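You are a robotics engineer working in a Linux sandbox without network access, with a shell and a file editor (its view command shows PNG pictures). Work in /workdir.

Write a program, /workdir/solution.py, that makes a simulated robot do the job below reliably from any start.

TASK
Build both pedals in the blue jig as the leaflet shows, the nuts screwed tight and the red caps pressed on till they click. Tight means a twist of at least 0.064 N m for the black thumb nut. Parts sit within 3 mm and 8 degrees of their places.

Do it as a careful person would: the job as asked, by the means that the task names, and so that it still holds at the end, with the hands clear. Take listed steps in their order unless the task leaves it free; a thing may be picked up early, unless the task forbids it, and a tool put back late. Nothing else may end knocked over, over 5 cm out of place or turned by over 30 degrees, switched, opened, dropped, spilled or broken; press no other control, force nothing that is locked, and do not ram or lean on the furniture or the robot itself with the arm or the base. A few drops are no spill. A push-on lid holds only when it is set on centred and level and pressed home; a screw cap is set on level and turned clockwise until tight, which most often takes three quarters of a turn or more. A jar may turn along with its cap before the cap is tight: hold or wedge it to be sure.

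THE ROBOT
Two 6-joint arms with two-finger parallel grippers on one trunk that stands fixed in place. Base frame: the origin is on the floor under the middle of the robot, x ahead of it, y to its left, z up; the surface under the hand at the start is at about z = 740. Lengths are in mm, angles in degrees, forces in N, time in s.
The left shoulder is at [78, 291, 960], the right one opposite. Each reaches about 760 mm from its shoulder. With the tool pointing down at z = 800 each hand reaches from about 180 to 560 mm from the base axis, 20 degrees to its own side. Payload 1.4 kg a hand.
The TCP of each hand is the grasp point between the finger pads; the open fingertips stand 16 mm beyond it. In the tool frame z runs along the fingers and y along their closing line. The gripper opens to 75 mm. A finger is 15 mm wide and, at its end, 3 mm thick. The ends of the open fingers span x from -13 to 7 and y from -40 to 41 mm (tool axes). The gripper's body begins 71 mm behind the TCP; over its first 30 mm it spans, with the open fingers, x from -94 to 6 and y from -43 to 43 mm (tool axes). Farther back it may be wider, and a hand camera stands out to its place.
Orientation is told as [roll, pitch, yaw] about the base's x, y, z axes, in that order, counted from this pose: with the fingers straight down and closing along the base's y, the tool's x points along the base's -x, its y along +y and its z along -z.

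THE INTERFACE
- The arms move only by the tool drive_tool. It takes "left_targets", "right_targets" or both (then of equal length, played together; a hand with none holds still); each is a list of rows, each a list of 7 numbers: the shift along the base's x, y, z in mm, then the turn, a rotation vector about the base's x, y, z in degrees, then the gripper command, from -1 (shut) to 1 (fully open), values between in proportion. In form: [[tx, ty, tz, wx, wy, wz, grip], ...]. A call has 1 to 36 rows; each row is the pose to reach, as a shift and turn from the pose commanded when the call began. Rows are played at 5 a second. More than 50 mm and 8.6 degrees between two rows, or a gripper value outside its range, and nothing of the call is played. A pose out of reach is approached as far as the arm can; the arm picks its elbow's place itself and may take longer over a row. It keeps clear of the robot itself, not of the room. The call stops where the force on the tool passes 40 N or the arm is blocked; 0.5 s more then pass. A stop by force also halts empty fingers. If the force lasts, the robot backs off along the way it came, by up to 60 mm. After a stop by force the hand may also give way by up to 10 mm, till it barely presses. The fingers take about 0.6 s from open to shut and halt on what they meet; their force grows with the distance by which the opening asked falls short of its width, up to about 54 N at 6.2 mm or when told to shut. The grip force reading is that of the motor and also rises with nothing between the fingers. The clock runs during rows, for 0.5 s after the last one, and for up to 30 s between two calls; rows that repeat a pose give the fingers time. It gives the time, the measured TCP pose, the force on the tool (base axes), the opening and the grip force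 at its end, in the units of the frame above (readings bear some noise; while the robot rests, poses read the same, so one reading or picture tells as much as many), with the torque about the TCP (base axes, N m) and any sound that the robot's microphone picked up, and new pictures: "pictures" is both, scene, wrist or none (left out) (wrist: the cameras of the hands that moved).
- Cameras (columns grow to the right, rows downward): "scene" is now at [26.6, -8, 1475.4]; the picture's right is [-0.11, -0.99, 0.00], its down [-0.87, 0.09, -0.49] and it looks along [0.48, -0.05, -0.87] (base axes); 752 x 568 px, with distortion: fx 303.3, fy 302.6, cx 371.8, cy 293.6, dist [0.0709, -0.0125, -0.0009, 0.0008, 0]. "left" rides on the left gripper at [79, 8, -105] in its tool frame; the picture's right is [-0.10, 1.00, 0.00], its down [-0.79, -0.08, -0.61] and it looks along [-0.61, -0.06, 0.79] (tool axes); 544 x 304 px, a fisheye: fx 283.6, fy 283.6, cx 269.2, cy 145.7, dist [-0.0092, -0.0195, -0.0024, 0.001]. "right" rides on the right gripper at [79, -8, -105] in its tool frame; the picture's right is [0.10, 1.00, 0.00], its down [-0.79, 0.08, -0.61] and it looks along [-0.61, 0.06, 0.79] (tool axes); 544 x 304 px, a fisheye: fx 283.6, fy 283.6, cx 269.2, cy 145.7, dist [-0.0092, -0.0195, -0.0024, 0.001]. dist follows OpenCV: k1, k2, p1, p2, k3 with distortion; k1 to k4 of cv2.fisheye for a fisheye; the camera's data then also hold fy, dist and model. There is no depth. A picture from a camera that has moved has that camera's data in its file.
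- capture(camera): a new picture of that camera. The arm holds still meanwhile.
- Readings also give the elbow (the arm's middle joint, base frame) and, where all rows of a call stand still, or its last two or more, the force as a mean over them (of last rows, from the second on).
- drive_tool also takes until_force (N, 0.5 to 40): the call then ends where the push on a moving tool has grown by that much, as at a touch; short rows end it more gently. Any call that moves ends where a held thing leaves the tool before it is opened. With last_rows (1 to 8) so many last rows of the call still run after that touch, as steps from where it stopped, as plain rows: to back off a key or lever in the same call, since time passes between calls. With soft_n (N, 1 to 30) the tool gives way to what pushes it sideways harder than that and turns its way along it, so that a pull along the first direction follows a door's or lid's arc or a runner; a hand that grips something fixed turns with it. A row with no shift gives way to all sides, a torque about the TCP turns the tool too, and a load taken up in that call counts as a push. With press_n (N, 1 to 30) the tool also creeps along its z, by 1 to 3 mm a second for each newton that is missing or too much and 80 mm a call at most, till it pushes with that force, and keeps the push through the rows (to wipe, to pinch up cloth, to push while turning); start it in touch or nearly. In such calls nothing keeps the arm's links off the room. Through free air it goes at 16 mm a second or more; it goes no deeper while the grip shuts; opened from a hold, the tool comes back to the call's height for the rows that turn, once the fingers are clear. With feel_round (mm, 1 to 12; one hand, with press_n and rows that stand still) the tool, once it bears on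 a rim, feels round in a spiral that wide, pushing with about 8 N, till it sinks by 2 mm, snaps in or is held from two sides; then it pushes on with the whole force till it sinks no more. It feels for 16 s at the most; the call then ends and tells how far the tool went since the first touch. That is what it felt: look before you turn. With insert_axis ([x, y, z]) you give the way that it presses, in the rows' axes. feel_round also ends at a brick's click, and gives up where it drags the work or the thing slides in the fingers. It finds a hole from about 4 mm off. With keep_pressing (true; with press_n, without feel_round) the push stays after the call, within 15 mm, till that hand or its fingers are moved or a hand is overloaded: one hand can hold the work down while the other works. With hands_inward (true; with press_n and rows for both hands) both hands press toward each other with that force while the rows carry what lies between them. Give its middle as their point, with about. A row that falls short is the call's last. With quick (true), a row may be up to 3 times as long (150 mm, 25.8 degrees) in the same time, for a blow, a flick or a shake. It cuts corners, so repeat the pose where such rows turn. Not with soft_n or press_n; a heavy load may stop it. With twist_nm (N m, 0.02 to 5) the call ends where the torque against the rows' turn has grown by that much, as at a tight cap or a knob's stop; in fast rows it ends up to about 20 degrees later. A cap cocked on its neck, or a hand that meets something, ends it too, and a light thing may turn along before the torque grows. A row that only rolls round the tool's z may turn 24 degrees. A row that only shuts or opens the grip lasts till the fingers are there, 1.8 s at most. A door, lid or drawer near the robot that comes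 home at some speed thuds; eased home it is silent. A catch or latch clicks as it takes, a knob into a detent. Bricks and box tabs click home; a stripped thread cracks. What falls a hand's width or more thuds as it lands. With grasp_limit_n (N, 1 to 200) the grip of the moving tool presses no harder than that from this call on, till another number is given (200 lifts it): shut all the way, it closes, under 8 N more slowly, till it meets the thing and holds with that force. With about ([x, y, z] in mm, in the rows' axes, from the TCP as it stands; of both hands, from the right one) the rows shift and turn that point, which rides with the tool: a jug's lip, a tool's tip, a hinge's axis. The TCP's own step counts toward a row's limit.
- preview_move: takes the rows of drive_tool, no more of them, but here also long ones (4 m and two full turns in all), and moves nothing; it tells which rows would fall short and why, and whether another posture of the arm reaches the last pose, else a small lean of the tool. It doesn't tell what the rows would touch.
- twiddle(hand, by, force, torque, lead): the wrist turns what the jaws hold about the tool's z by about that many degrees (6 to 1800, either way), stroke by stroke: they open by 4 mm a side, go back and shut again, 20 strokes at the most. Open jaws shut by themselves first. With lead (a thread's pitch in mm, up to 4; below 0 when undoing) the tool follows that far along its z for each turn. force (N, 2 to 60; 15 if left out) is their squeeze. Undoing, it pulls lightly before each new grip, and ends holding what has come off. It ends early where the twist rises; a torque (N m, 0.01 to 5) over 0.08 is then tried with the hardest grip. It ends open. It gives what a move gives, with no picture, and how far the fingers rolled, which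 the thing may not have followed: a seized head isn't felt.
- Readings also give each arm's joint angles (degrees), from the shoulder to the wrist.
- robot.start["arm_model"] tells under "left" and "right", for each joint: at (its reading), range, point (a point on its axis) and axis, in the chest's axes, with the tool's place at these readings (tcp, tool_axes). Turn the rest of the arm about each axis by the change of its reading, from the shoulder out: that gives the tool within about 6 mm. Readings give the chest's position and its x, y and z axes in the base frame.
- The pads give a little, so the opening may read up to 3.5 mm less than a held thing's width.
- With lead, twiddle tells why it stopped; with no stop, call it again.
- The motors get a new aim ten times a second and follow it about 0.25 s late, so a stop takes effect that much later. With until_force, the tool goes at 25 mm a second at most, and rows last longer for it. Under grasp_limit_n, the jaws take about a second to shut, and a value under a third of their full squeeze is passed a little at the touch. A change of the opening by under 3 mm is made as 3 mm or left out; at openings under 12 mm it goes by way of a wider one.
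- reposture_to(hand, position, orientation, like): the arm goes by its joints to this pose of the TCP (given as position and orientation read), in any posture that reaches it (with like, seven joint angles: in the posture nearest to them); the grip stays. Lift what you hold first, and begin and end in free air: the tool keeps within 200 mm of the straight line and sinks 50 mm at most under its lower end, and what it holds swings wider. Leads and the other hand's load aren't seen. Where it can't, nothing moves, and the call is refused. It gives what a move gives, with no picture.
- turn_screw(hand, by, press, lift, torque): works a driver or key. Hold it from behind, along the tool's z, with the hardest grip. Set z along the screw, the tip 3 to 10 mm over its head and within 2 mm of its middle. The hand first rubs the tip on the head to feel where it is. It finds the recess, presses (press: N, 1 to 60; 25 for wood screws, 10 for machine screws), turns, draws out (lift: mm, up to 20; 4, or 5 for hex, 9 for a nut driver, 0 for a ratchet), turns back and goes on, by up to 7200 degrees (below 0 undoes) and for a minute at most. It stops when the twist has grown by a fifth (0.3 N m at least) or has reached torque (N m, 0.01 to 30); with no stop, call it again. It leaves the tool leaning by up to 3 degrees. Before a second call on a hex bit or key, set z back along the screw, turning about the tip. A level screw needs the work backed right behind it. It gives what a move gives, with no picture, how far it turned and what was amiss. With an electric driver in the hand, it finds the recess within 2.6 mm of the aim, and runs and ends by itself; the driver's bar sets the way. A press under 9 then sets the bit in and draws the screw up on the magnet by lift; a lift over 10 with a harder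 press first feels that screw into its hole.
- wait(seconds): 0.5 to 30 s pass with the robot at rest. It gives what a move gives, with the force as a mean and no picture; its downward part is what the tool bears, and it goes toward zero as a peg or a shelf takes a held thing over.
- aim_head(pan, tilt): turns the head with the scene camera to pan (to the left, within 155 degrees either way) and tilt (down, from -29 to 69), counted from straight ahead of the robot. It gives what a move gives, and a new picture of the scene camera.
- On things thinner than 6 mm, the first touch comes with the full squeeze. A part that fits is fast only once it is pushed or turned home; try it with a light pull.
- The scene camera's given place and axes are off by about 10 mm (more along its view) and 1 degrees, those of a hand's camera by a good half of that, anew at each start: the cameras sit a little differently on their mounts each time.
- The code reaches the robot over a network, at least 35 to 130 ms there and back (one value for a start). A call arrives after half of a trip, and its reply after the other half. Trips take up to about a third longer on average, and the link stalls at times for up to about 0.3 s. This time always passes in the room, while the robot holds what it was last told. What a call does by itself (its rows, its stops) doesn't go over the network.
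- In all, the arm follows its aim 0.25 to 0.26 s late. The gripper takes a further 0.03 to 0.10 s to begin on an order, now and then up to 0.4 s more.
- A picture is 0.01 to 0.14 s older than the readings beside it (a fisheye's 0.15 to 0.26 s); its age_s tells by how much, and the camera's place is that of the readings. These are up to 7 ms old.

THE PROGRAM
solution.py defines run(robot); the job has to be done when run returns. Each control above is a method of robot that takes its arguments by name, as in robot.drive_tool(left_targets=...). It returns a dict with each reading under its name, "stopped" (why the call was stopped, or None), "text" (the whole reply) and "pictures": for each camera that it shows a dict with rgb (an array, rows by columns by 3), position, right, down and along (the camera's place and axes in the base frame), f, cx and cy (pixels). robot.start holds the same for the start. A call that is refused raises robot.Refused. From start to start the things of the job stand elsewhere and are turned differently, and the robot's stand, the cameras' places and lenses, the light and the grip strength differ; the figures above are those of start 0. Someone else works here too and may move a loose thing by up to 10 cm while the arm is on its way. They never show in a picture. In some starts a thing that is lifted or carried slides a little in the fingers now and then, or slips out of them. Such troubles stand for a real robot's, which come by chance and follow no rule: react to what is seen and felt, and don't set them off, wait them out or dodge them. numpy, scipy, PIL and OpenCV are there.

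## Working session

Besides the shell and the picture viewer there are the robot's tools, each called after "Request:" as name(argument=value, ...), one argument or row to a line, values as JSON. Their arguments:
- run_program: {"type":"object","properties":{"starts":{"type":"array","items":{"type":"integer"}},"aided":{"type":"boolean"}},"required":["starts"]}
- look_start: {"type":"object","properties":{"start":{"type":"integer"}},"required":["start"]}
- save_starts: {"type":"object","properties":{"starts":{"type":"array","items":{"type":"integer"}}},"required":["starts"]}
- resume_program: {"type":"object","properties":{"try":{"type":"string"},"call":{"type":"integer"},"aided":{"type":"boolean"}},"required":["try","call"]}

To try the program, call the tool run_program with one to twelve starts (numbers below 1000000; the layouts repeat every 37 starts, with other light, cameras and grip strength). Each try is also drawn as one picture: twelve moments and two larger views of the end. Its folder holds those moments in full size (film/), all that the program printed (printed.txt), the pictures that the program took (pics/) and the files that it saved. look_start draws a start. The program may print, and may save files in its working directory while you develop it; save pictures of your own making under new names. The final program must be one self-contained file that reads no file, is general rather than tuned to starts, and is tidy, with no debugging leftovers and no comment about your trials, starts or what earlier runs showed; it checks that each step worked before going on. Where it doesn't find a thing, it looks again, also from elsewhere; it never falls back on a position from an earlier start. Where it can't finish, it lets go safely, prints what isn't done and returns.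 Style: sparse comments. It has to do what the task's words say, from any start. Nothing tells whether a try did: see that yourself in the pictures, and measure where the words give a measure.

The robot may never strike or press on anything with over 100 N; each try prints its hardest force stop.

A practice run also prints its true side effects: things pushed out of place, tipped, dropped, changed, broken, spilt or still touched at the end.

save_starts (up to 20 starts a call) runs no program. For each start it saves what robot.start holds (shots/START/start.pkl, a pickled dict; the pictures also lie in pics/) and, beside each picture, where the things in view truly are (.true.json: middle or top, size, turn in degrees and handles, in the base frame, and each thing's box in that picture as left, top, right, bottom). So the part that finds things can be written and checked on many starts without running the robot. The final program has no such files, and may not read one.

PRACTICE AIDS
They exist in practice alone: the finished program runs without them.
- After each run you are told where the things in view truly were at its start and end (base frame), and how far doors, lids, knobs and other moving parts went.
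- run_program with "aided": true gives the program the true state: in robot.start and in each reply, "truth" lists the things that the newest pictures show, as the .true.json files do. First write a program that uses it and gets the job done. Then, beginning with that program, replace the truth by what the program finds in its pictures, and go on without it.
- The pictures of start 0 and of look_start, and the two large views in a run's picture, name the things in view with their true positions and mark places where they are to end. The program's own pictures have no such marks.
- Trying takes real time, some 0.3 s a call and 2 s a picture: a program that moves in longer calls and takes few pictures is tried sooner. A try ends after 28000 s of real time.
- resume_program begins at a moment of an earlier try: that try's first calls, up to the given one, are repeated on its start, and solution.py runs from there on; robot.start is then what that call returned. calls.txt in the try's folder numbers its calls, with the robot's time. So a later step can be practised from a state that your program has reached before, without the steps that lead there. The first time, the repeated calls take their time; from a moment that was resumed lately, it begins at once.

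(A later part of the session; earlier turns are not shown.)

```bash
cd /workdir; cat src/f_cell.py; cat src/h_work.py
```

```text
class Cell:
    """The workplace as the robot knows it."""

    def __init__(self, robot):
        self.robot, self.mishaps = robot, (Trouble, robot.Refused, ValueError)
        self.base, self.clicked = Pose((350, 0, TABLE_HEIGHT + THICKNESS)), False
        self.hands = [Hand(self, side) for side in ('left', 'right')]
        self.board = Thing('board', board_solids())
        self.bench, self.shelf = Thing('bench', bench_solids()), Thing('shelf', [box((-150, 146), (-480, 480), (800, 841), FINGER, False)])
        shoulders = [Turned([(0, 840), (72, 840), (72, 1100), (0, 1100)], FINGER, hand.arm.points[0]) for hand in self.hands]
        self.trunk = Thing('trunk', [box((-150, 167), (-500, 500), (779, 862), FINGER)] + shoulders)
        self.parts = [Part(kind, place) for kind, place in HOMES] + [Part(kind) for kind in STRAYS for _ in range(2)]
        self.adrift = True
        self.settle(self.base)
        for hand in self.hands:
            hand.calibrate(robot.start['pictures'][hand.side])

    def settle(self, base):
        self.base = base
        self.shelf.pose = self.trunk.pose = base.inv()

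    def scene(self):
        return [self.board] + [part for part in self.parts if part.trusted]

    def obstacles(self, *but):
        """What stands about; a part that is not found yet could be anywhere."""
        hazes = {min(part.skin[:, 2].max() + 10, 90) for part in self.parts if not part.trusted}
        standing = [thing for thing in self.scene() if thing not in but and thing.hand is None]
        return [self.bench, self.trunk] + standing + [Thing('haze', [box(*AREA.T, (0, top), OTHER)]) for top in sorted(hazes)[-1:]]

    def park(self, hand):
        if not hand.parked:
            side = np.sign(hand.arm.points[0, 1])
            place = 270, side * min(390, 480 + side * self.base.p[1]), TABLE_HEIGHT + 260
            self.move(hand, hand.frame.inv() @ Pose(place, attitude(10 * side, 5)), FULL_GAP)
            hand.parked = True

    def travel(self, hand, goal, gap=None):
        self.park(next(other for other in self.hands if other is not hand))
        self.move(hand, goal, gap)

    def move(self, hand, goal, gap=None):
        """Takes a hand through free air to a pose; the fingers go to `gap` on the way."""
        bulk = hand.shape(hand.opening if hand.load is None else max(hand.gap, 0))
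        if hand.load is not None:
            bulk, gap = bulk.carrying(hand.load, hand.load.pose), None
        elif gap is not None:
            bulk = Bulk(bulk.blocks + hand.shape(gap).blocks) if abs(gap - hand.opening) > 1 else bulk
        room = Room(self.obstacles())
        if gap is not None and room.clearance(hand.pose, bulk) < 2:
            self.move(hand, goal)
            reply = hand.drive([goal], gap, dwell=3)
        else:
            reply = hand.drive(free_path(hand, goal, room, bulk), gap, pace=30)
        if not reply['stopped'] and 4.5 < np.linalg.norm(hand.lag) < 40:
            reply = hand.drive([goal], trim=0.7)
        if reply['stopped'] or np.linalg.norm(hand.pose.p - goal.p) > 15:
            raise Trouble('the %s hand did not get through: %s' % (hand.side, reply['stopped']))

    def look(self, hand, *free, learn=True):
        """Takes a picture, and corrects from it the hand's pose and those of the given things."""
        view, scene = hand.view(), self.scene()
        items = [view, *free]
        expected, poses, cov = view.pose, [item.pose for item in items], view.cov
        start, results = [expected] + [thing.rest for thing in free], []

        def match(reaches):
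            share = fit([view], scene, items, reaches=reaches, start=start)
            return self.board.found if self.board.shown > 40 else share + 0.1

        for widen in (0, 1):
            view.cov = cov + widen * spread(8, 1.5) + (not learn) * spread(1, 0.3)
            restore(items, poses)
            if np.sqrt(np.trace(view.cov[:3, :3])) > 3.5:
                search(view, scene + view.riders, view, only=[thing for thing in scene if thing.hand is None])
            balance(view, scene)
            quality = match((6, 3, 2))
            results.append((quality - 0.1 * widen, [item.pose for item in items]))
            if quality > 0.65:
                break
        if widen and results[0][0] > results[1][0]:
            view.cov, widen = cov, 0
            restore(items, results[0][1])
            quality = match((2,))
        note('look', hand, view, expected, quality, free, poses[1:]) #DEV
        view.good = quality > 0.48 and len(view.miss) > 25
        if not view.good:
            restore(items, poses)
            if self.board.shown > 150 and quality < 0.3:
                self.adrift = True
                raise Trouble('the board is not where it was')
        elif learn:
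            hand.P[19:22, 19:22] += widen * 25 * np.eye(3)
            hand.learn(view.pose, view.fitted + spread(0.2, 0.06) / 2)
            for part in scene[1:]:
                if part.shown > 25 and part.hand is None and not part.done:
                    part.misses = part.misses + 1 if part.found < 0.1 else 0
                    if part.misses: say('    missing?', part.kind, f1(part.pose.p), part.shown, '%.2f' % part.found, part.misses) #DEV
        return view


def restore(items, poses):
    for item, pose in zip(items, poses):
        item.pose = pose


SQUEEZE = {'seal': 14, 'cap': 22, 'body': 42}
GRIP_FORCE = 30
GIVE = {'seal': 7}  # how far a part squashes between the fingertips
HOPS = [(0, 0, 0), (0.7, 0, 0), (-0.7, 0, 0), (0, 0.6, 3), (0, -0.6, -3), (1.4, 0, 0), (-1.4, 0, 0), (0.7, 0.6, -5), (-0.7, -0.6, 5),
        (2.2, 0, 0), (-2.2, 0, 0)]  # away from the shoulder, across, turn
SPOTS = [(50, 0)] + [(x, s * y) for x, y in ((55, 70), (55, 125), (45, 190), (45, 250), (150, 168), (175, 265)) for s in (1, -1)]


def ground_axes(hand):
    """Level directions away from the shoulder and across."""
    away = unit((hand.pose.p - hand.cell.base.local(hand.arm.points[0])) * (1, 1, 0))
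    return np.array([away, np.cross(Z, away)])


def follow(cell, view, part):
    """Where the held part no longer shows as expected, finds how it has slid in the fingers."""
    pose, rest, cov, shown, pads = part.pose, part.rest, part.cov, max(part.shown, 10), Z * 7
    best, slid, change = max(part.found + 0.13, 0.55), None, part.imprint.change(view, part)
    part.cov = hinged(pads - pose.p, (3, 0.3, 3), (1.5, 8, 3))
    for slide, degrees in itertools.product((0, 4, -4, 8, 13), (0, 10, -10)):
        part.pose = pose.turned(turn(Y, degrees), pads).shifted(-view.pose.R[2] * slide)
        fit([view], cell.scene(), [part], only=[part], reaches=(8, 5, 3, 2))
        score = part.found * min(1, part.shown / shown) - 2.5 * max(0, part.imprint.change(view, part) - change)
        if score > best:
            best, slid = score, part.pose
    if slid: say('    SLID', f6(slid.minus(pose)), '%.2f' % best) #DEV
    part.pose, part.rest, part.cov = slid or pose, slid or rest, cov


def watch(cell, hand, *free, learn=True):
    """A look that also keeps track of what the hand holds."""
    view = cell.look(hand, *free, learn=learn)
    if learn and hand.load is not None and hand.load.found < 0.75:
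        follow(cell, view, hand.load)
    for thing in free[:1] * learn:
        thing.imprint = Imprint(view, cell.scene(), thing)
    return view


def line_up(cell, hand, goal, free, tolerance, tries=4):
    """Looks and corrects till the tool stands at goal(). Only the way across is trimmed finely: the arm does not hold the others."""
    for k in range(tries):
        watch(cell, hand, *free)
        miss = hand.pose.minus(goal())
        away, across = ground_axes(hand) @ miss[:3]
        say('    miss %.1f %.1f %.1f' % (away, across, miss[2]), f1(np.degrees(miss[3:])), st(hand)) #DEV
        near = abs(across) < tolerance and abs(away) < tolerance + 1.2 and abs(miss[2]) < 2.6
        if near and np.degrees(np.linalg.norm(miss[3:5])) < 1.5 and abs(np.degrees(miss[5])) < 3 or k == tries - 1:
            break
        if not hand.reaches(goal(), 0) or hand.drive([goal()], pace=1.2 if np.linalg.norm(miss[:3]) < 5 else 4, trim=0.25)['stopped']:
            raise Trouble('the %s hand cannot line up' % hand.side)


def pick(cell, part, leg):
    hand, grip = leg.hand, leg.grip
    part.put(leg.source, part.cov)
    say('pick', part.kind, f1(part.pose.p), show(leg), stamp(cell)) #DEV

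    def goal():
        return (part.pose @ grip.pose).shifted(Z * (2.5 if grip.shallow else -0.7))

    cell.travel(hand, goal().shifted(leg.approach), grip.opening)
    cell.look(hand, part)
    if part.shown > 10 and part.found < 0.22:
        part.trusted = False
        raise Trouble('the %s is not where it was' % part.kind)
    hand.drive([goal().shifted(leg.approach * share) for share in (0.85, 0)], pace=7, dwell=2)
    line_up(cell, hand, goal, [part], 1.0, 3)
    if np.linalg.norm(hand.pose.p - goal().p) < 5:
        if grip.shallow:
            hand.drive([goal().shifted(-Z * 5)], pace=1.5, dwell=2, trim=0.25, loose=True)
            say('  floor', f6(hand.pose.minus(part.pose @ grip.pose)), st(hand)) #DEV
        hand.drive([hand.pose], 0, dwell=6, loose=True, grasp_limit_n=SQUEEZE.get(part.kind, GRIP_FORCE))
        say('  shut', st(hand)) #DEV
    if not -GIVE.get(part.kind, 4) < hand.gap - grip.width < 1.5:
        part.trusted = False
        hand.drive([], grip.opening, dwell=3)
        hand.drive([hand.pose.shifted(leg.approach)], pace=7)
        raise Trouble('the fingers did not get the %s' % part.kind)
    pose = hand.pose.inv() @ part.pose
    pose = pose.shifted(-Y * (pose @ grip.point)[1])
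    part.put(pose, hinged(pose.R @ grip.point, (0.6, 0.3, 0.6), (1, 2, 1.5)), hand)
    part.solids, part.waiting = SHADED.get(part.kind, part.solids), False
    hand.load, hand.width = part, hand.gap
    hand.drive([hand.pose.shifted(Z * part.rise)], pace=7, loose=True)
    watch(cell, hand, part)
    part.rest = part.pose


def tool_for(part, target, like):
    """The tool's pose that brings the held part to the target; a round part keeps the hand as near to `like` as it can."""
    if part.kind in SYMMETRY:
        return target @ part.pose.inv()
    R = swing(like.R @ part.pose.axis, target.axis) @ like.R
    return Pose(target.p - R @ part.pose.p, R)


def spots_for(part, room, rests, waiting=False):
    """Free places on the board. A part that is to wait there must not stand in front of the jig."""
    shape, points, stops = Silhouette(part.kind, [], []), room.points[room.points[:, 2] > 1], []
    for place, (cost, rest) in itertools.product(SPOTS, enumerate(rests)):
        ready = part.kind not in STRAYS or rest[2, 2] > 0.9 and (not waiting or part.kind == 'cap' or place[0] > 100)
        cost += 10 * sum(np.linalg.norm(place - other[:2]) < 70 for other in part.shunned)
        for yaw in range(0, SYMMETRY.get(part.kind, 1) if abs(rest[2, 2]) > 0.9 else 360, 30):
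            pose = shape.resting(place, turn(Z, yaw) @ rest, 0)
            near = pose.local(points)
            near = near[np.linalg.norm(near - shape.middle, axis=1) < shape.radius + 12]
            if not len(near) or min(solid.distance(near).min() for solid in part.solids) > 9:
                stops.append(Stop(pose, 10, range(7 if part.kind in RINGS else 1), cost, ready))
    return stops


def set_down(cell, part, leg):
    hand, like = leg.hand, leg.target @ leg.grip.pose
    say('set down', part.kind, f1(leg.target.p), f1(leg.target.axis), stamp(cell)) #DEV

    def tool(height):
        return tool_for(part, leg.target.shifted(Z * height), like)

    cell.travel(hand, tool(leg.drop + 18))
    line_up(cell, hand, lambda: tool(leg.drop + 12), [part], 2.5, 2)
    hand.drive([tool(leg.drop - 2.5)], pace=2.5, dwell=2, loose=True)
    say('  down', f6(where(part).minus(leg.target)), st(hand)) #DEV
    hand.release()
    part.trusted = False
    hand.drive([hand.pose.shifted(leg.retreat)], pace=7, loose=True)
    hunt(cell, part)
    part.waiting = leg.stop.ready and np.linalg.norm(part.pose.p - leg.target.p) < 15


def put_away(cell, hand):
    """Stands what the hand holds on a free spot."""
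    part, tool = hand.load, hand.load.pose.inv()
    grip, room = Grip(tool @ (0.3, 0, 6), tool.R, hand.width + 1, 6, 0), Room(cell.obstacles())
    for rests in (RESTS[part.kind][:1], RESTS[part.kind]):
        for leg in Router([hand], [grip], part, room, Stop(where(part), None), spots_for(part, room, rests)).legs():
            return set_down(cell, part, leg)
    raise Trouble('there is no place for the %s' % part.kind)


def route(cell, part, others, later=None):
    """The carries that take a part to its seat. With the room as it will be `later`, the last one begins where the part can wait."""
    room, best = Room(others), []
    ready = part.waiting if later else part.kind not in STRAYS or part.pose.axis[2] > 0.9
    start, goal = Stop(part.pose, part.rise, ready=ready), part.seat.stop(later)
    for most, rests in enumerate([(), RESTS[part.kind][:1], RESTS[part.kind]], 1):
        if ready or rests:
            spots = spots_for(part, room, rests, bool(later))
            legs = Router(cell.hands, grips_of(part.kind), part, room, start, [goal], spots).legs(most)
            best = min(best, legs, key=cost_of)
            if cost_of(best) < 8 * most:
                break
    return best


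def cost_of(legs):
    return legs[0].cost if legs else np.inf


def blocker(cell, part, legs, later, busy):
    """A loose part that has to be moved before this one, if any."""
    seated = Thing(part.kind, part.solids, part.seat.home)

    def distance(other):
        return min(np.linalg.norm((other.pose.p - end.pose.p)[:2]) for end in (part, seated))

    loose = [other for other in cell.parts if other.kind in STRAYS and not other.done and not (legs and other.stuck)]
    near = sorted((other for other in loose if other not in busy and distance(other) < 230), key=distance)
    for other in near:
        if apart(other, seated) < 3 or part.kind not in STRAYS and apart(other, part) < 3:
            return other
    if cost_of(legs) > 7 * len(legs):
        for other in near:
            if cost_of(route(cell, part, cell.obstacles(part, other), later)) < cost_of(legs) - 4:
                return other
    if near and not legs and route(cell, part, cell.obstacles(part, *near), later):
        return near[0]


def bring(cell, part, later=None, busy=()):
    """Clears the way and sets the part down as often as needed till one carry takes it to its seat; gives that carry."""
    busy = [*busy, part]
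    for _ in range(6):
        legs = route(cell, part, cell.obstacles(part), later)
        say('route', part.kind, ' > '.join(map(show, legs)), '%.1f' % cost_of(legs), 'to wait' * bool(later), stamp(cell)) #DEV
        if later and len(legs) == 1:
            return legs[0]
        other = blocker(cell, part, legs, later, busy)
        if other:
            say('in the way', other.kind, f1(other.pose.p)) #DEV
            other.waiting = False
            other.shunned.append(other.pose.p)
            bring(cell, other, later=Room(outlook(cell, other)), busy=busy)
        elif len(legs) == 1:
            return legs[0]
        elif legs:
            with noted(part, legs[0]):
                pick(cell, part, legs[0])
                set_down(cell, part, legs[0])
        else:
            break
    part.trusted, part.stuck = False, True
    raise Trouble('there is no way to carry the %s' % part.kind)


@contextlib.contextmanager
def noted(part, leg):
    """Notes the hand and grip of a carry that fails, so that the next plan prefers others."""
    try:
        yield
    except Trouble:
        part.tried.append((leg.hand, leg.grip))
        raise


def outlook(cell, part):
    """The obstacles as they will stand when the part's turn comes."""
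    step = list(STEPS).index
    built = [other for other in cell.parts if other is not part and step(other.kind) <= step(part.kind)]
    return cell.obstacles(part, *built) + [Thing(other.kind, other.solids, other.seat.home) for other in built]
```

```bash
cd /workdir; cat src/i_steps.py src/z_run.py
```

```text
STEPS = {  # the leaflet's order: height of the foot, heights to let go at, edges on the way down (height, how true the aim must be)
    'spindle': (4, [0], [(16, 0.5), (11, 0), (4.7, 0)]),
    'seal': (24, range(0, 50, 4), [(100, 0.8)]),
    'large bearing': (28, range(0, 50, 4), [(96, 0.8)]),
    'body': (28, [0], [(96, 0.8), (89, 0), (10, 0.5), (7, 0)]),
    'small bearing': (102, range(14), [(22, 0.35), (13, 0)]),
    'bush': (108, range(14), [(16, 0.35), (7, 0)]),
    'nut': (115.6, [3], [(8.4, 0.35)]),
    'cap': (104, [3], [(23, 0.8), (7, 0.5)]),
    'reflector': (42, range(0, 22, 2), [(52, 0.3)])}
TOES = {'seal': 14, 'large bearing': 14, 'small bearing': 9, 'bush': 8.5, 'cap': 9}  # the fingers' gap when their tips press
DIMMED = ('seal', 'bush', 'cap', 'reflector')  # these look much darker in the hand's shadow
TIGHT = 0.13  # N m, with a margin over what is asked


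class Seat:
    """Where a part belongs. The pedal tells which of its parts are in place, by kind."""

    def __init__(self, kind, y, pedal):
        height, self.drops, self.edges = STEPS[kind]
        self.kind, self.home, self.pedal = kind, Pose((JIG_X, y, height)), pedal

    @property
    def guides(self):
        return [self.pedal[kind] for kind in ('body', 'spindle') if kind in self.pedal][:1]

    def lean(self):
        """How the pedal stands off its ideal place."""
        return next((guide.pose @ guide.seat.home.inv() for guide in self.guides), Pose())

    def stop(self, room):
        return Stop(self.home, self.edges[0][0] + 5, self.drops, room=room, drop_cost=0.2 if self.kind == 'seal' else 0.04)

    def offset(self, part):
        return (self.lean() @ self.home).local(where(part) @ part.skin.mean(0)) - part.skin.mean(0)

    def holds(self, part):
        x, y, z = self.offset(part)
        down = part.snapped if self.kind == 'cap' else z < (7 if self.kind == 'nut' else 1.8)
        return part.trusted and part.hand is None and np.hypot(x, y) < 2 and down

    def caught(self, part):
        """Whether the part is on the pedal, but has yet to be pushed home."""
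        x, y, z = self.offset(part)
        on = part.trusted and part.hand is None and np.hypot(x, y) < 2.5 and z < self.edges[-1 if self.kind == 'cap' else 0][0] - 1.5
        return on and self.kind in TOES and not self.holds(part)

    def find(self, cell, part, view):
        """Looks for the part in this seat, or caught above it."""
        best, pose, last, top = 0.35 + 0.03 * min(len(part.tried), 4), None, part.pose, self.edges[0][0]
        heights = np.arange(5.5 if self.kind == 'nut' else 0, top + 3, 2.5)
        part.trusted, part.snapped = True, cell.clicked
        for height, part.shade in itertools.product(heights, (0.45, 1) if self.kind in DIMMED else (1,)):
            part.put((self.lean() @ self.home).shifted(Z * height), spread((0.4, 0.4, 1.5), 2))
            fit([view], cell.scene(), [part], only=[part], reaches=(4, 2, 2))
            score = part.found * min(1, part.shown / 8)
            if score > best and self.offset(part)[2] > -1.8:
                best, pose = score, part.pose
                if score > 0.45 and self.holds(part):
                    break
        part.put(pose or last, spread(0.5, 1.5))
        part.trusted, part.shade, part.misses, part.rise = pose is not None, 1.0, 0, top + 8 - self.offset(part)[2]
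        say('  in seat', part.kind, f1(self.offset(part)), '%.2f' % best, part.shown, part.trusted) #DEV
        return part.trusted

    def take(self, part):
        part.put(self.home, hinged(Z * (10 - self.home.p[2]), (0.25, 0.25, 0.1), (0.35, 0.35, 1)))
        part.done, self.pedal[self.kind] = True, part


def held_at(part, leg, height, hop=(0, 0, 0)):
    """The tool's pose that holds the part so high above its seat."""
    target = (part.seat.lean() @ leg.target).shifted(Z * height + np.array(hop[:2]) @ ground_axes(leg.hand))
    return tool_for(part, Pose(target.p, turn(Z, hop[2]) @ target.R), leg.target @ leg.grip.pose)


def work_in(hand, part, level):
    """By turns taps and rocks the held part on the edge that it stands on, till it has sunk to this level."""
    start, foot = hand.pose, where(part).p
    for k in range(6):
        if part.seat.offset(part)[2] < level:
            break
        if k % 2:
            poses = [start.turned(turn(turn(Z, 45 * i) @ X, 1.8 + k / 4), foot).shifted(-Z * 5) for i in range(12)]
        else:
            poses = [start.shifted(turn(Z, 55 * i) @ X * (0.8 + i / 8) - Z * depth) for i in range(3 * k, 3 * k + 6) for depth in (-1, 5.5)]
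        hand.drive(poses + [start.shifted(-Z * 4.5)], dwell=0, loose=True)
        say('  work in', k, '%.1f' % part.seat.offset(part)[2], st(hand)) #DEV


def lower(cell, part, leg, end):
    """Lowers the held part toward its seat; where it lands on an edge it is lifted and aimed anew."""
    hand, seat, hops = leg.hand, part.seat, iter(HOPS)
    cell.travel(hand, held_at(part, leg, seat.edges[0][0] + 16))
    for edge, tolerance in [(edge, tolerance) for edge, tolerance in seat.edges if edge > end]:
        hop, inner = (0, 0, 0), not tolerance
        while True:
            if tolerance:
                if seat.offset(part)[2] > edge + 25:
                    hand.drive([held_at(part, leg, edge + 12)], pace=8, dwell=0, loose=True)
                hand.drive([held_at(part, leg, edge + 5.5, hop)], pace=3)
                line_up(cell, hand, lambda: held_at(part, leg, edge + 5.5, hop), [part, *seat.guides], tolerance)
            hand.drive([held_at(part, leg, max(edge - 6, end - 1.5), hop)], pace=2, dwell=2, loose=True)
            if inner:
                work_in(hand, part, max(edge - 3.2, end - 0.2))
            height = seat.offset(part)[2]
            if edge < end + 2:
                break
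            if height > edge - 3.2:
                view = watch(cell, hand, part, learn=False)
                height = seat.offset(part)[2] + view.pose.p[2] - hand.pose.p[2]
            say('  edge %.0f at %.1f' % (edge, height), f1(ground_axes(hand) @ seat.offset(part)), st(hand)) #DEV
            if height < edge - (1.2 if part.kind == 'nut' else 2.2) - max(0, np.hypot(*seat.offset(part)[:2]) - 1.5) / 2:
                break
            hop, tolerance = next(hops, None), 0.35
            hand.drive([hand.pose.shifted(Z * (9 if hop else seat.edges[0][0] + 12 - height))], pace=5, dwell=0, loose=True)
            if hop is None:
                raise Trouble('the %s does not go on' % part.kind)
    if seat.offset(part)[2] > end:
        room, bulk = Room(cell.obstacles()), hand.shape(leg.grip.opening)
        end = next((drop for drop in seat.drops if drop >= end and room.clearance(held_at(part, leg, drop), bulk) > 0.5), end)
        hand.drive([held_at(part, leg, end - 1.5)], pace=8 if edge - end > 20 else 2, dwell=2, loose=True)
    say('  lowered', f1(seat.offset(part)), st(hand)) #DEV


def pusher(cell, part, rise):
    """A hand, and its pose in the pedal's frame when the fingertips have pushed the part home."""
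    top, room, options = part.seat.home @ (Z * part.skin[:, 2].max()), Room(cell.obstacles(part)), []
    for hand, heading, tilt in itertools.product(cell.hands, range(-135, 136, 15), range(-15, 46, 5)):
        R = attitude(heading, tilt)
        pose = Pose(top - R @ (0.3 + np.clip(tilt, -6, 6), 0, 14), R)
        cost = hand.reach(pose.p + np.outer((-10, rise), Z), np.array([R, R]))[1].mean() + ((tilt - 5) / 25) ** 2
        options.append((cost + hand.parked + np.linalg.norm(pose.minus(hand.pose)[3:]) / 2, hand, pose))
    for cost, hand, pose in sorted(options, key=lambda option: option[0]):
        bulk = hand.shape(TOES[part.kind] + 8)
        if np.isfinite(cost) and all(room.clearance(pose.shifted(Z * z), bulk) > 2 for z in np.arange(3, rise, 10)):
            return hand, pose
    raise Trouble('no hand can push the %s home' % part.kind)


def push_home(cell, part):
    """Bears on the part with the fingertips, harder and harder: on a ring till it is down, on a cap till it snaps."""
    seat, gap, cap = part.seat, TOES[part.kind], part.kind == 'cap'
    height, rise = seat.offset(part)[2], max(18, 136 - seat.home.p[2] - part.skin[:, 2].max())
    hand, pose = pusher(cell, part, rise)
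    say('push', part.kind, hand.side, hd(pose.R), 'h %.1f' % height, stamp(cell)) #DEV

    def above(height):
        return (seat.lean() @ pose).shifted(Z * height)

    cell.travel(hand, above(rise), gap + 8)
    hand.drive([above(height + 6)], pace=8)
    line_up(cell, hand, lambda: above(height + 6), seat.guides, 0.8, 2)
    hand.drive([above(height + 3)] * 5 + [above(height)], gap, pace=1.5, loose=True)
    rest, drift = above(0), np.zeros(6)
    for force in range(6, 36, 4) if cap else (6, 10, 14, 18):
        aim = hand.pressing(above(np.clip(hand.pose.p[2] - rest.p[2], 0, height)), force).moved(-drift)
        around = [aim.shifted(turn(Z, a) @ X * force / 4) for a in range(0, 360, 45) if force > 6 and not cap]
        hand.drive([aim, *around, aim], pace=3, loose=True)
        drift += 0.7 * hand.pose.minus(rest) * (1, 1, 0, 1, 1, 0)
        say('  press', force, f6(hand.pose.minus(rest)), st(hand), cell.clicked) #DEV
        if cap and cell.clicked or hand.pose.p[2] < rest.p[2] + (-4 - force / 3 if cap else 0.5):
            break
    hand.drive([hand.pose, above(height + 4)], pace=5, dwell=0, loose=True)
    hand.drive([], 2 * part.skin[:, 0].max() + 2 * SPARE, dwell=1)
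    seat.find(cell, part, cell.look(hand))
    hand.drive([above(rise)], pace=10, loose=True)


def widest_sweep(cell, nut, options):
    """Of these hands and grips, the one that turns the nut farthest in a stroke, and its headings, clockwise."""
    room, sweeps = Room(cell.obstacles(nut)), []
    headings = np.arange(176, -180, -4)
    for hand, grip in options:
        poses = [Pose(nut.seat.home.p, turn(Z, heading)) @ grip.pose for heading in headings]
        cost = hand.reach(np.array([pose.p for pose in poses]), np.array([pose.R for pose in poses]))[1]
        clear = [c < 1.4 and hand.reaches(pose.shifted(Z * 26)) and room.clearance(pose, hand.shape(grip.opening)) > 2
                 for pose, c in zip(poses, cost)]
        for free, run in itertools.groupby(range(len(poses)), clear.__getitem__):
            run = headings[list(run)][:56]
            if free and len(run) > 4:
                sweeps.append((len(run) - 3 * awkwardness(poses[0].R[None])[0] - 2 * hand.parked, hand, grip, run[::2]))
    return max(sweeps, key=lambda sweep: sweep[0], default=(0, None, None, []))[1:]


def start_thread(cell, nut, leg):
    """Sets the held nut on the spindle and gives it its first turn."""
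    headings = widest_sweep(cell, nut, [(leg.hand, leg.grip)])[2][1:]
    say('  first stroke', headings[:1], headings[-1:]) #DEV
    if len(headings):
        leg.target = Pose(leg.target.p, turn(Z, headings[0]))
    lower(cell, nut, leg, leg.drop)
    if len(headings):
        first, centre = held_at(nut, leg, 4), nut.seat.lean() @ nut.seat.home.p
        leg.hand.drive([first.turned(turn(Z, heading - headings[0]), centre) for heading in headings], twist_nm=0.1)


def tighten(cell, nut):
    """Turns the nut in strokes, the hand circling it, till the twist has twice stopped the hand with the nut down."""
    seat, grips = nut.seat, [grip for grip in grips_of('nut') if not grip.cost]
    hand, grip, headings = widest_sweep(cell, nut, itertools.product(cell.hands, grips))
    if hand is None:
        raise Trouble('no hand can turn the nut')
    say('tighten', hand.side, hd(grip.pose.R), headings[0], headings[-1], stamp(cell)) #DEV
    height, firm = seat.offset(nut)[2], 0

    def circle(headings, sink=0.0):
        centre = seat.lean() @ seat.home.p + Z * (height - sink)
        return [Pose(centre, turn(Z, heading)) @ grip.pose for heading in headings]

    cell.travel(hand, circle(headings[:1], -24)[0], grip.opening)
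    cell.look(hand, *seat.guides)
    hand.drive(circle(headings[:1]), pace=7)
    for _ in range(3200 // (headings[0] - headings[-1]) + 4):
        nut.put((seat.lean() @ seat.home).shifted(Z * height), spread((0.3, 0.3, 0.6), 1))
        cell.look(hand, nut, *seat.guides)
        height = max(seat.offset(nut)[2], -0.5)
        hand.drive(circle(headings[:1]), 0, dwell=4, grasp_limit_n=45 if firm else GRIP_FORCE)
        gripped = abs(hand.gap - grip.width) < 2.5
        reply = hand.drive(circle(headings[1:], 1.2 if height > 5 else 0.5), twist_nm=TIGHT if firm else 0.09) if gripped else {}
        stopped = 'torque' in (reply.get('stopped') or '')
        passed = headings[headings > (hand.pose @ grip.pose.inv()).yaw - 4]
        say('  stroke h %.1f firm %d stopped %d after %d' % (height, firm, stopped, 8 * len(passed)), st(hand), f1(100 * np.array(reply.get(hand.side + '_moment', 0)))) #DEV
        hand.drive([], grip.opening, dwell=1)
        tight = gripped and height < 2 and (firm and stopped and len(passed) < 7 or firm > 3)
        if tight or not gripped:
            break
        firm = firm + 1 if stopped or height < 0.2 else 0
        height -= 8 * len(passed) / 360 * (not stopped)
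        hand.drive(circle(passed[::-1]))
    hand.drive([hand.pose.shifted(Z * 24)], pace=8)
    if not tight:
        nut.trusted = False
        raise Trouble('the nut does not get tight')


def fit_in(cell, part, leg):
    hand, seat = leg.hand, part.seat
    if part.kind == 'nut':
        start_thread(cell, part, leg)
    else:
        lower(cell, part, leg, leg.drop)
    hand.release()
    part.put(seat.lean() @ seat.home, spread(0.5, 1.5))
    if part.kind == 'reflector':
        body = seat.pedal['body']
        side = body.pose.local(seat.home.p)[1]
        body.solids = [solid for solid in body.solids if solid.seen or solid.centre[1] * side < 0]
    seat.find(cell, part, cell.look(hand))
    clear = max(leg.retreat[2], seat.edges[0][0] + 14 - leg.drop if part.kind in RINGS else 0)
    hand.drive([hand.pose.shifted(np.r_[leg.retreat[:2], clear])], pace=10, loose=True)


def relocate(cell, part, view=None):
    """Finds a part again; if it was last at its seat, there first."""
    seat, views = part.seat, []
    if seat and np.hypot(*seat.offset(part)[:2]) < 30:
        part.trusted = False
        for height in (5, seat.edges[0][0], 5):
            views.append(glance(cell, seat.home.p + Z * height, views))
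            if seat.find(cell, part, views[-1]):
                return
    hunt(cell, part, view)


def recover(cell):
    """Frees the hands, and finds again whatever is not where it was thought to be."""
    view = survey(cell) if cell.adrift else None
    for hand in cell.hands:
        if hand.load is not None:
            put_away(cell, hand)
    for part in cell.parts:
        if not part.trusted or part.misses > 1:
            relocate(cell, part, view)


def survey(cell):
    """Finds the board, shows it to both hands, and gives the head's view of it."""
    base, view = overview(cell)
    cell.settle(base)
    cell.adrift = False
    say('base', f1(base.p), '%.1f' % base.yaw) #DEV
    for hand, side in zip(cell.hands, (1, -1)):
        hand.P[19:25, 19:25] += np.diag(hand.SPREADS[19:25] ** 2) * (np.trace(hand.P[19:22, 19:22]) < 200)
        glance(cell, np.array([75, 60 * side, 0.0]), hands=[hand])
    return view


def allot(cell):
    """Gives each part a seat, the leftmost part of a kind the leftmost seat."""
    if cell.parts[0].seat: return #DEV
    pedals = {y: {} for y in (-SOCKET_Y, SOCKET_Y)}
    for kind in STEPS:
        offsets = (-CHANNEL_Y, CHANNEL_Y) if kind == 'reflector' else (0,)
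        parts = sorted((part for part in cell.parts if part.kind == kind), key=lambda part: (part.pose @ part.skin.mean(0))[1])
        for part, (y, offset) in zip(parts, itertools.product(pedals, offsets)):
            part.seat = Seat(kind, y + offset, pedals[y])


def fetch_early(cell, part):
    """Moves a part to where it can wait, if the growing pedals would make it hard to get at."""
    later = outlook(cell, part)
    cost = cost_of(route(cell, part, later))
    say('later', part.kind, f1(part.pose.p), '%.1f' % cost, stamp(cell)) #DEV
    if cost > 9 and (np.isinf(cost) or cost_of(route(cell, part, cell.obstacles(part), later=Room(later))) < cost - 2):
        bring(cell, part, later=Room(later))


def install(cell, part):
    jammed = part.pushes > 1 and part.seat.offset(part)[2] > 1.8
    if not part.seat.holds(part) and (jammed or not part.seat.caught(part)):
        leg = bring(cell, part)
        with noted(part, leg):
            pick(cell, part, leg)
            part.pushes, cell.clicked = 0, False
            fit_in(cell, part, leg)
    if not part.trusted:
        relocate(cell, part)
    if part.seat.caught(part):
        part.pushes += 1
        push_home(cell, part)
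    if not part.trusted:
        relocate(cell, part)
    if not part.seat.holds(part):
        raise Trouble('the %s did not reach its seat' % part.kind)
    if part.kind == 'nut':
        tighten(cell, part)
    part.seat.take(part)


def persist(cell, step, *arguments, tries=6):
    for k in range(tries):
        try:
            recover(cell)
            return step(cell, *arguments)
        except cell.mishaps as trouble:
            if not isinstance(trouble, Trouble): import traceback; say(traceback.format_exc()) #DEV
            print('Trying again:' if k < tries - 1 else 'Giving up:', trouble)
            say('TROUBLE', trouble, stamp(cell)) #DEV
    raise Trouble('a step failed %d times' % tries)


def build(cell):
    persist(cell, allot)
    checkpoint(cell) #DEV
    for part in cell.parts:
        if part.kind in STRAYS:
            if any(other.done for other in cell.parts): break #DEV
            with contextlib.suppress(Trouble):
                persist(cell, fetch_early, part, tries=3)
    for k, kind in enumerate(STEPS):
        parts = [part for part in cell.parts if part.kind == kind]
        for part in sorted(parts, key=lambda part: part.seat.home.p[1], reverse=k % 2 == 1):
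            if part.done: continue #DEV
            persist(cell, install, part)
            checkpoint(cell) #DEV


def withdraw(cell):
    """Sets down whatever is still held, and takes the hands out of the way."""
    for hand in cell.hands:
        with contextlib.suppress(*cell.mishaps):
            if hand.load is not None:
                put_away(cell, hand)
        with contextlib.suppress(*cell.mishaps):
            if hand.load is not None:
                hand.drive([hand.pose.shifted(-Z * (hand.pose.p[2] + THICKNESS))], pace=5, until_force=6)
                hand.release()
                hand.drive([hand.pose.shifted(Z * 60)], pace=8)
    for hand in cell.hands:
        with contextlib.suppress(*cell.mishaps):
            cell.park(hand)


def run(robot):
    robot = Counted(robot) #DEV
    cell = Cell(robot)
    if STATE: cell = resume(robot._r) #DEV
    try:
        build(cell)
    except Trouble as trouble:
        print('Stopped:', trouble)
    finally:
        withdraw(cell)
    missing = [part.kind for part in cell.parts if not part.done]
    print('Not fitted: ' + ', '.join(missing) if missing else 'Both pedals are built.')
    say('END', missing, stamp(cell)) #DEV
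```

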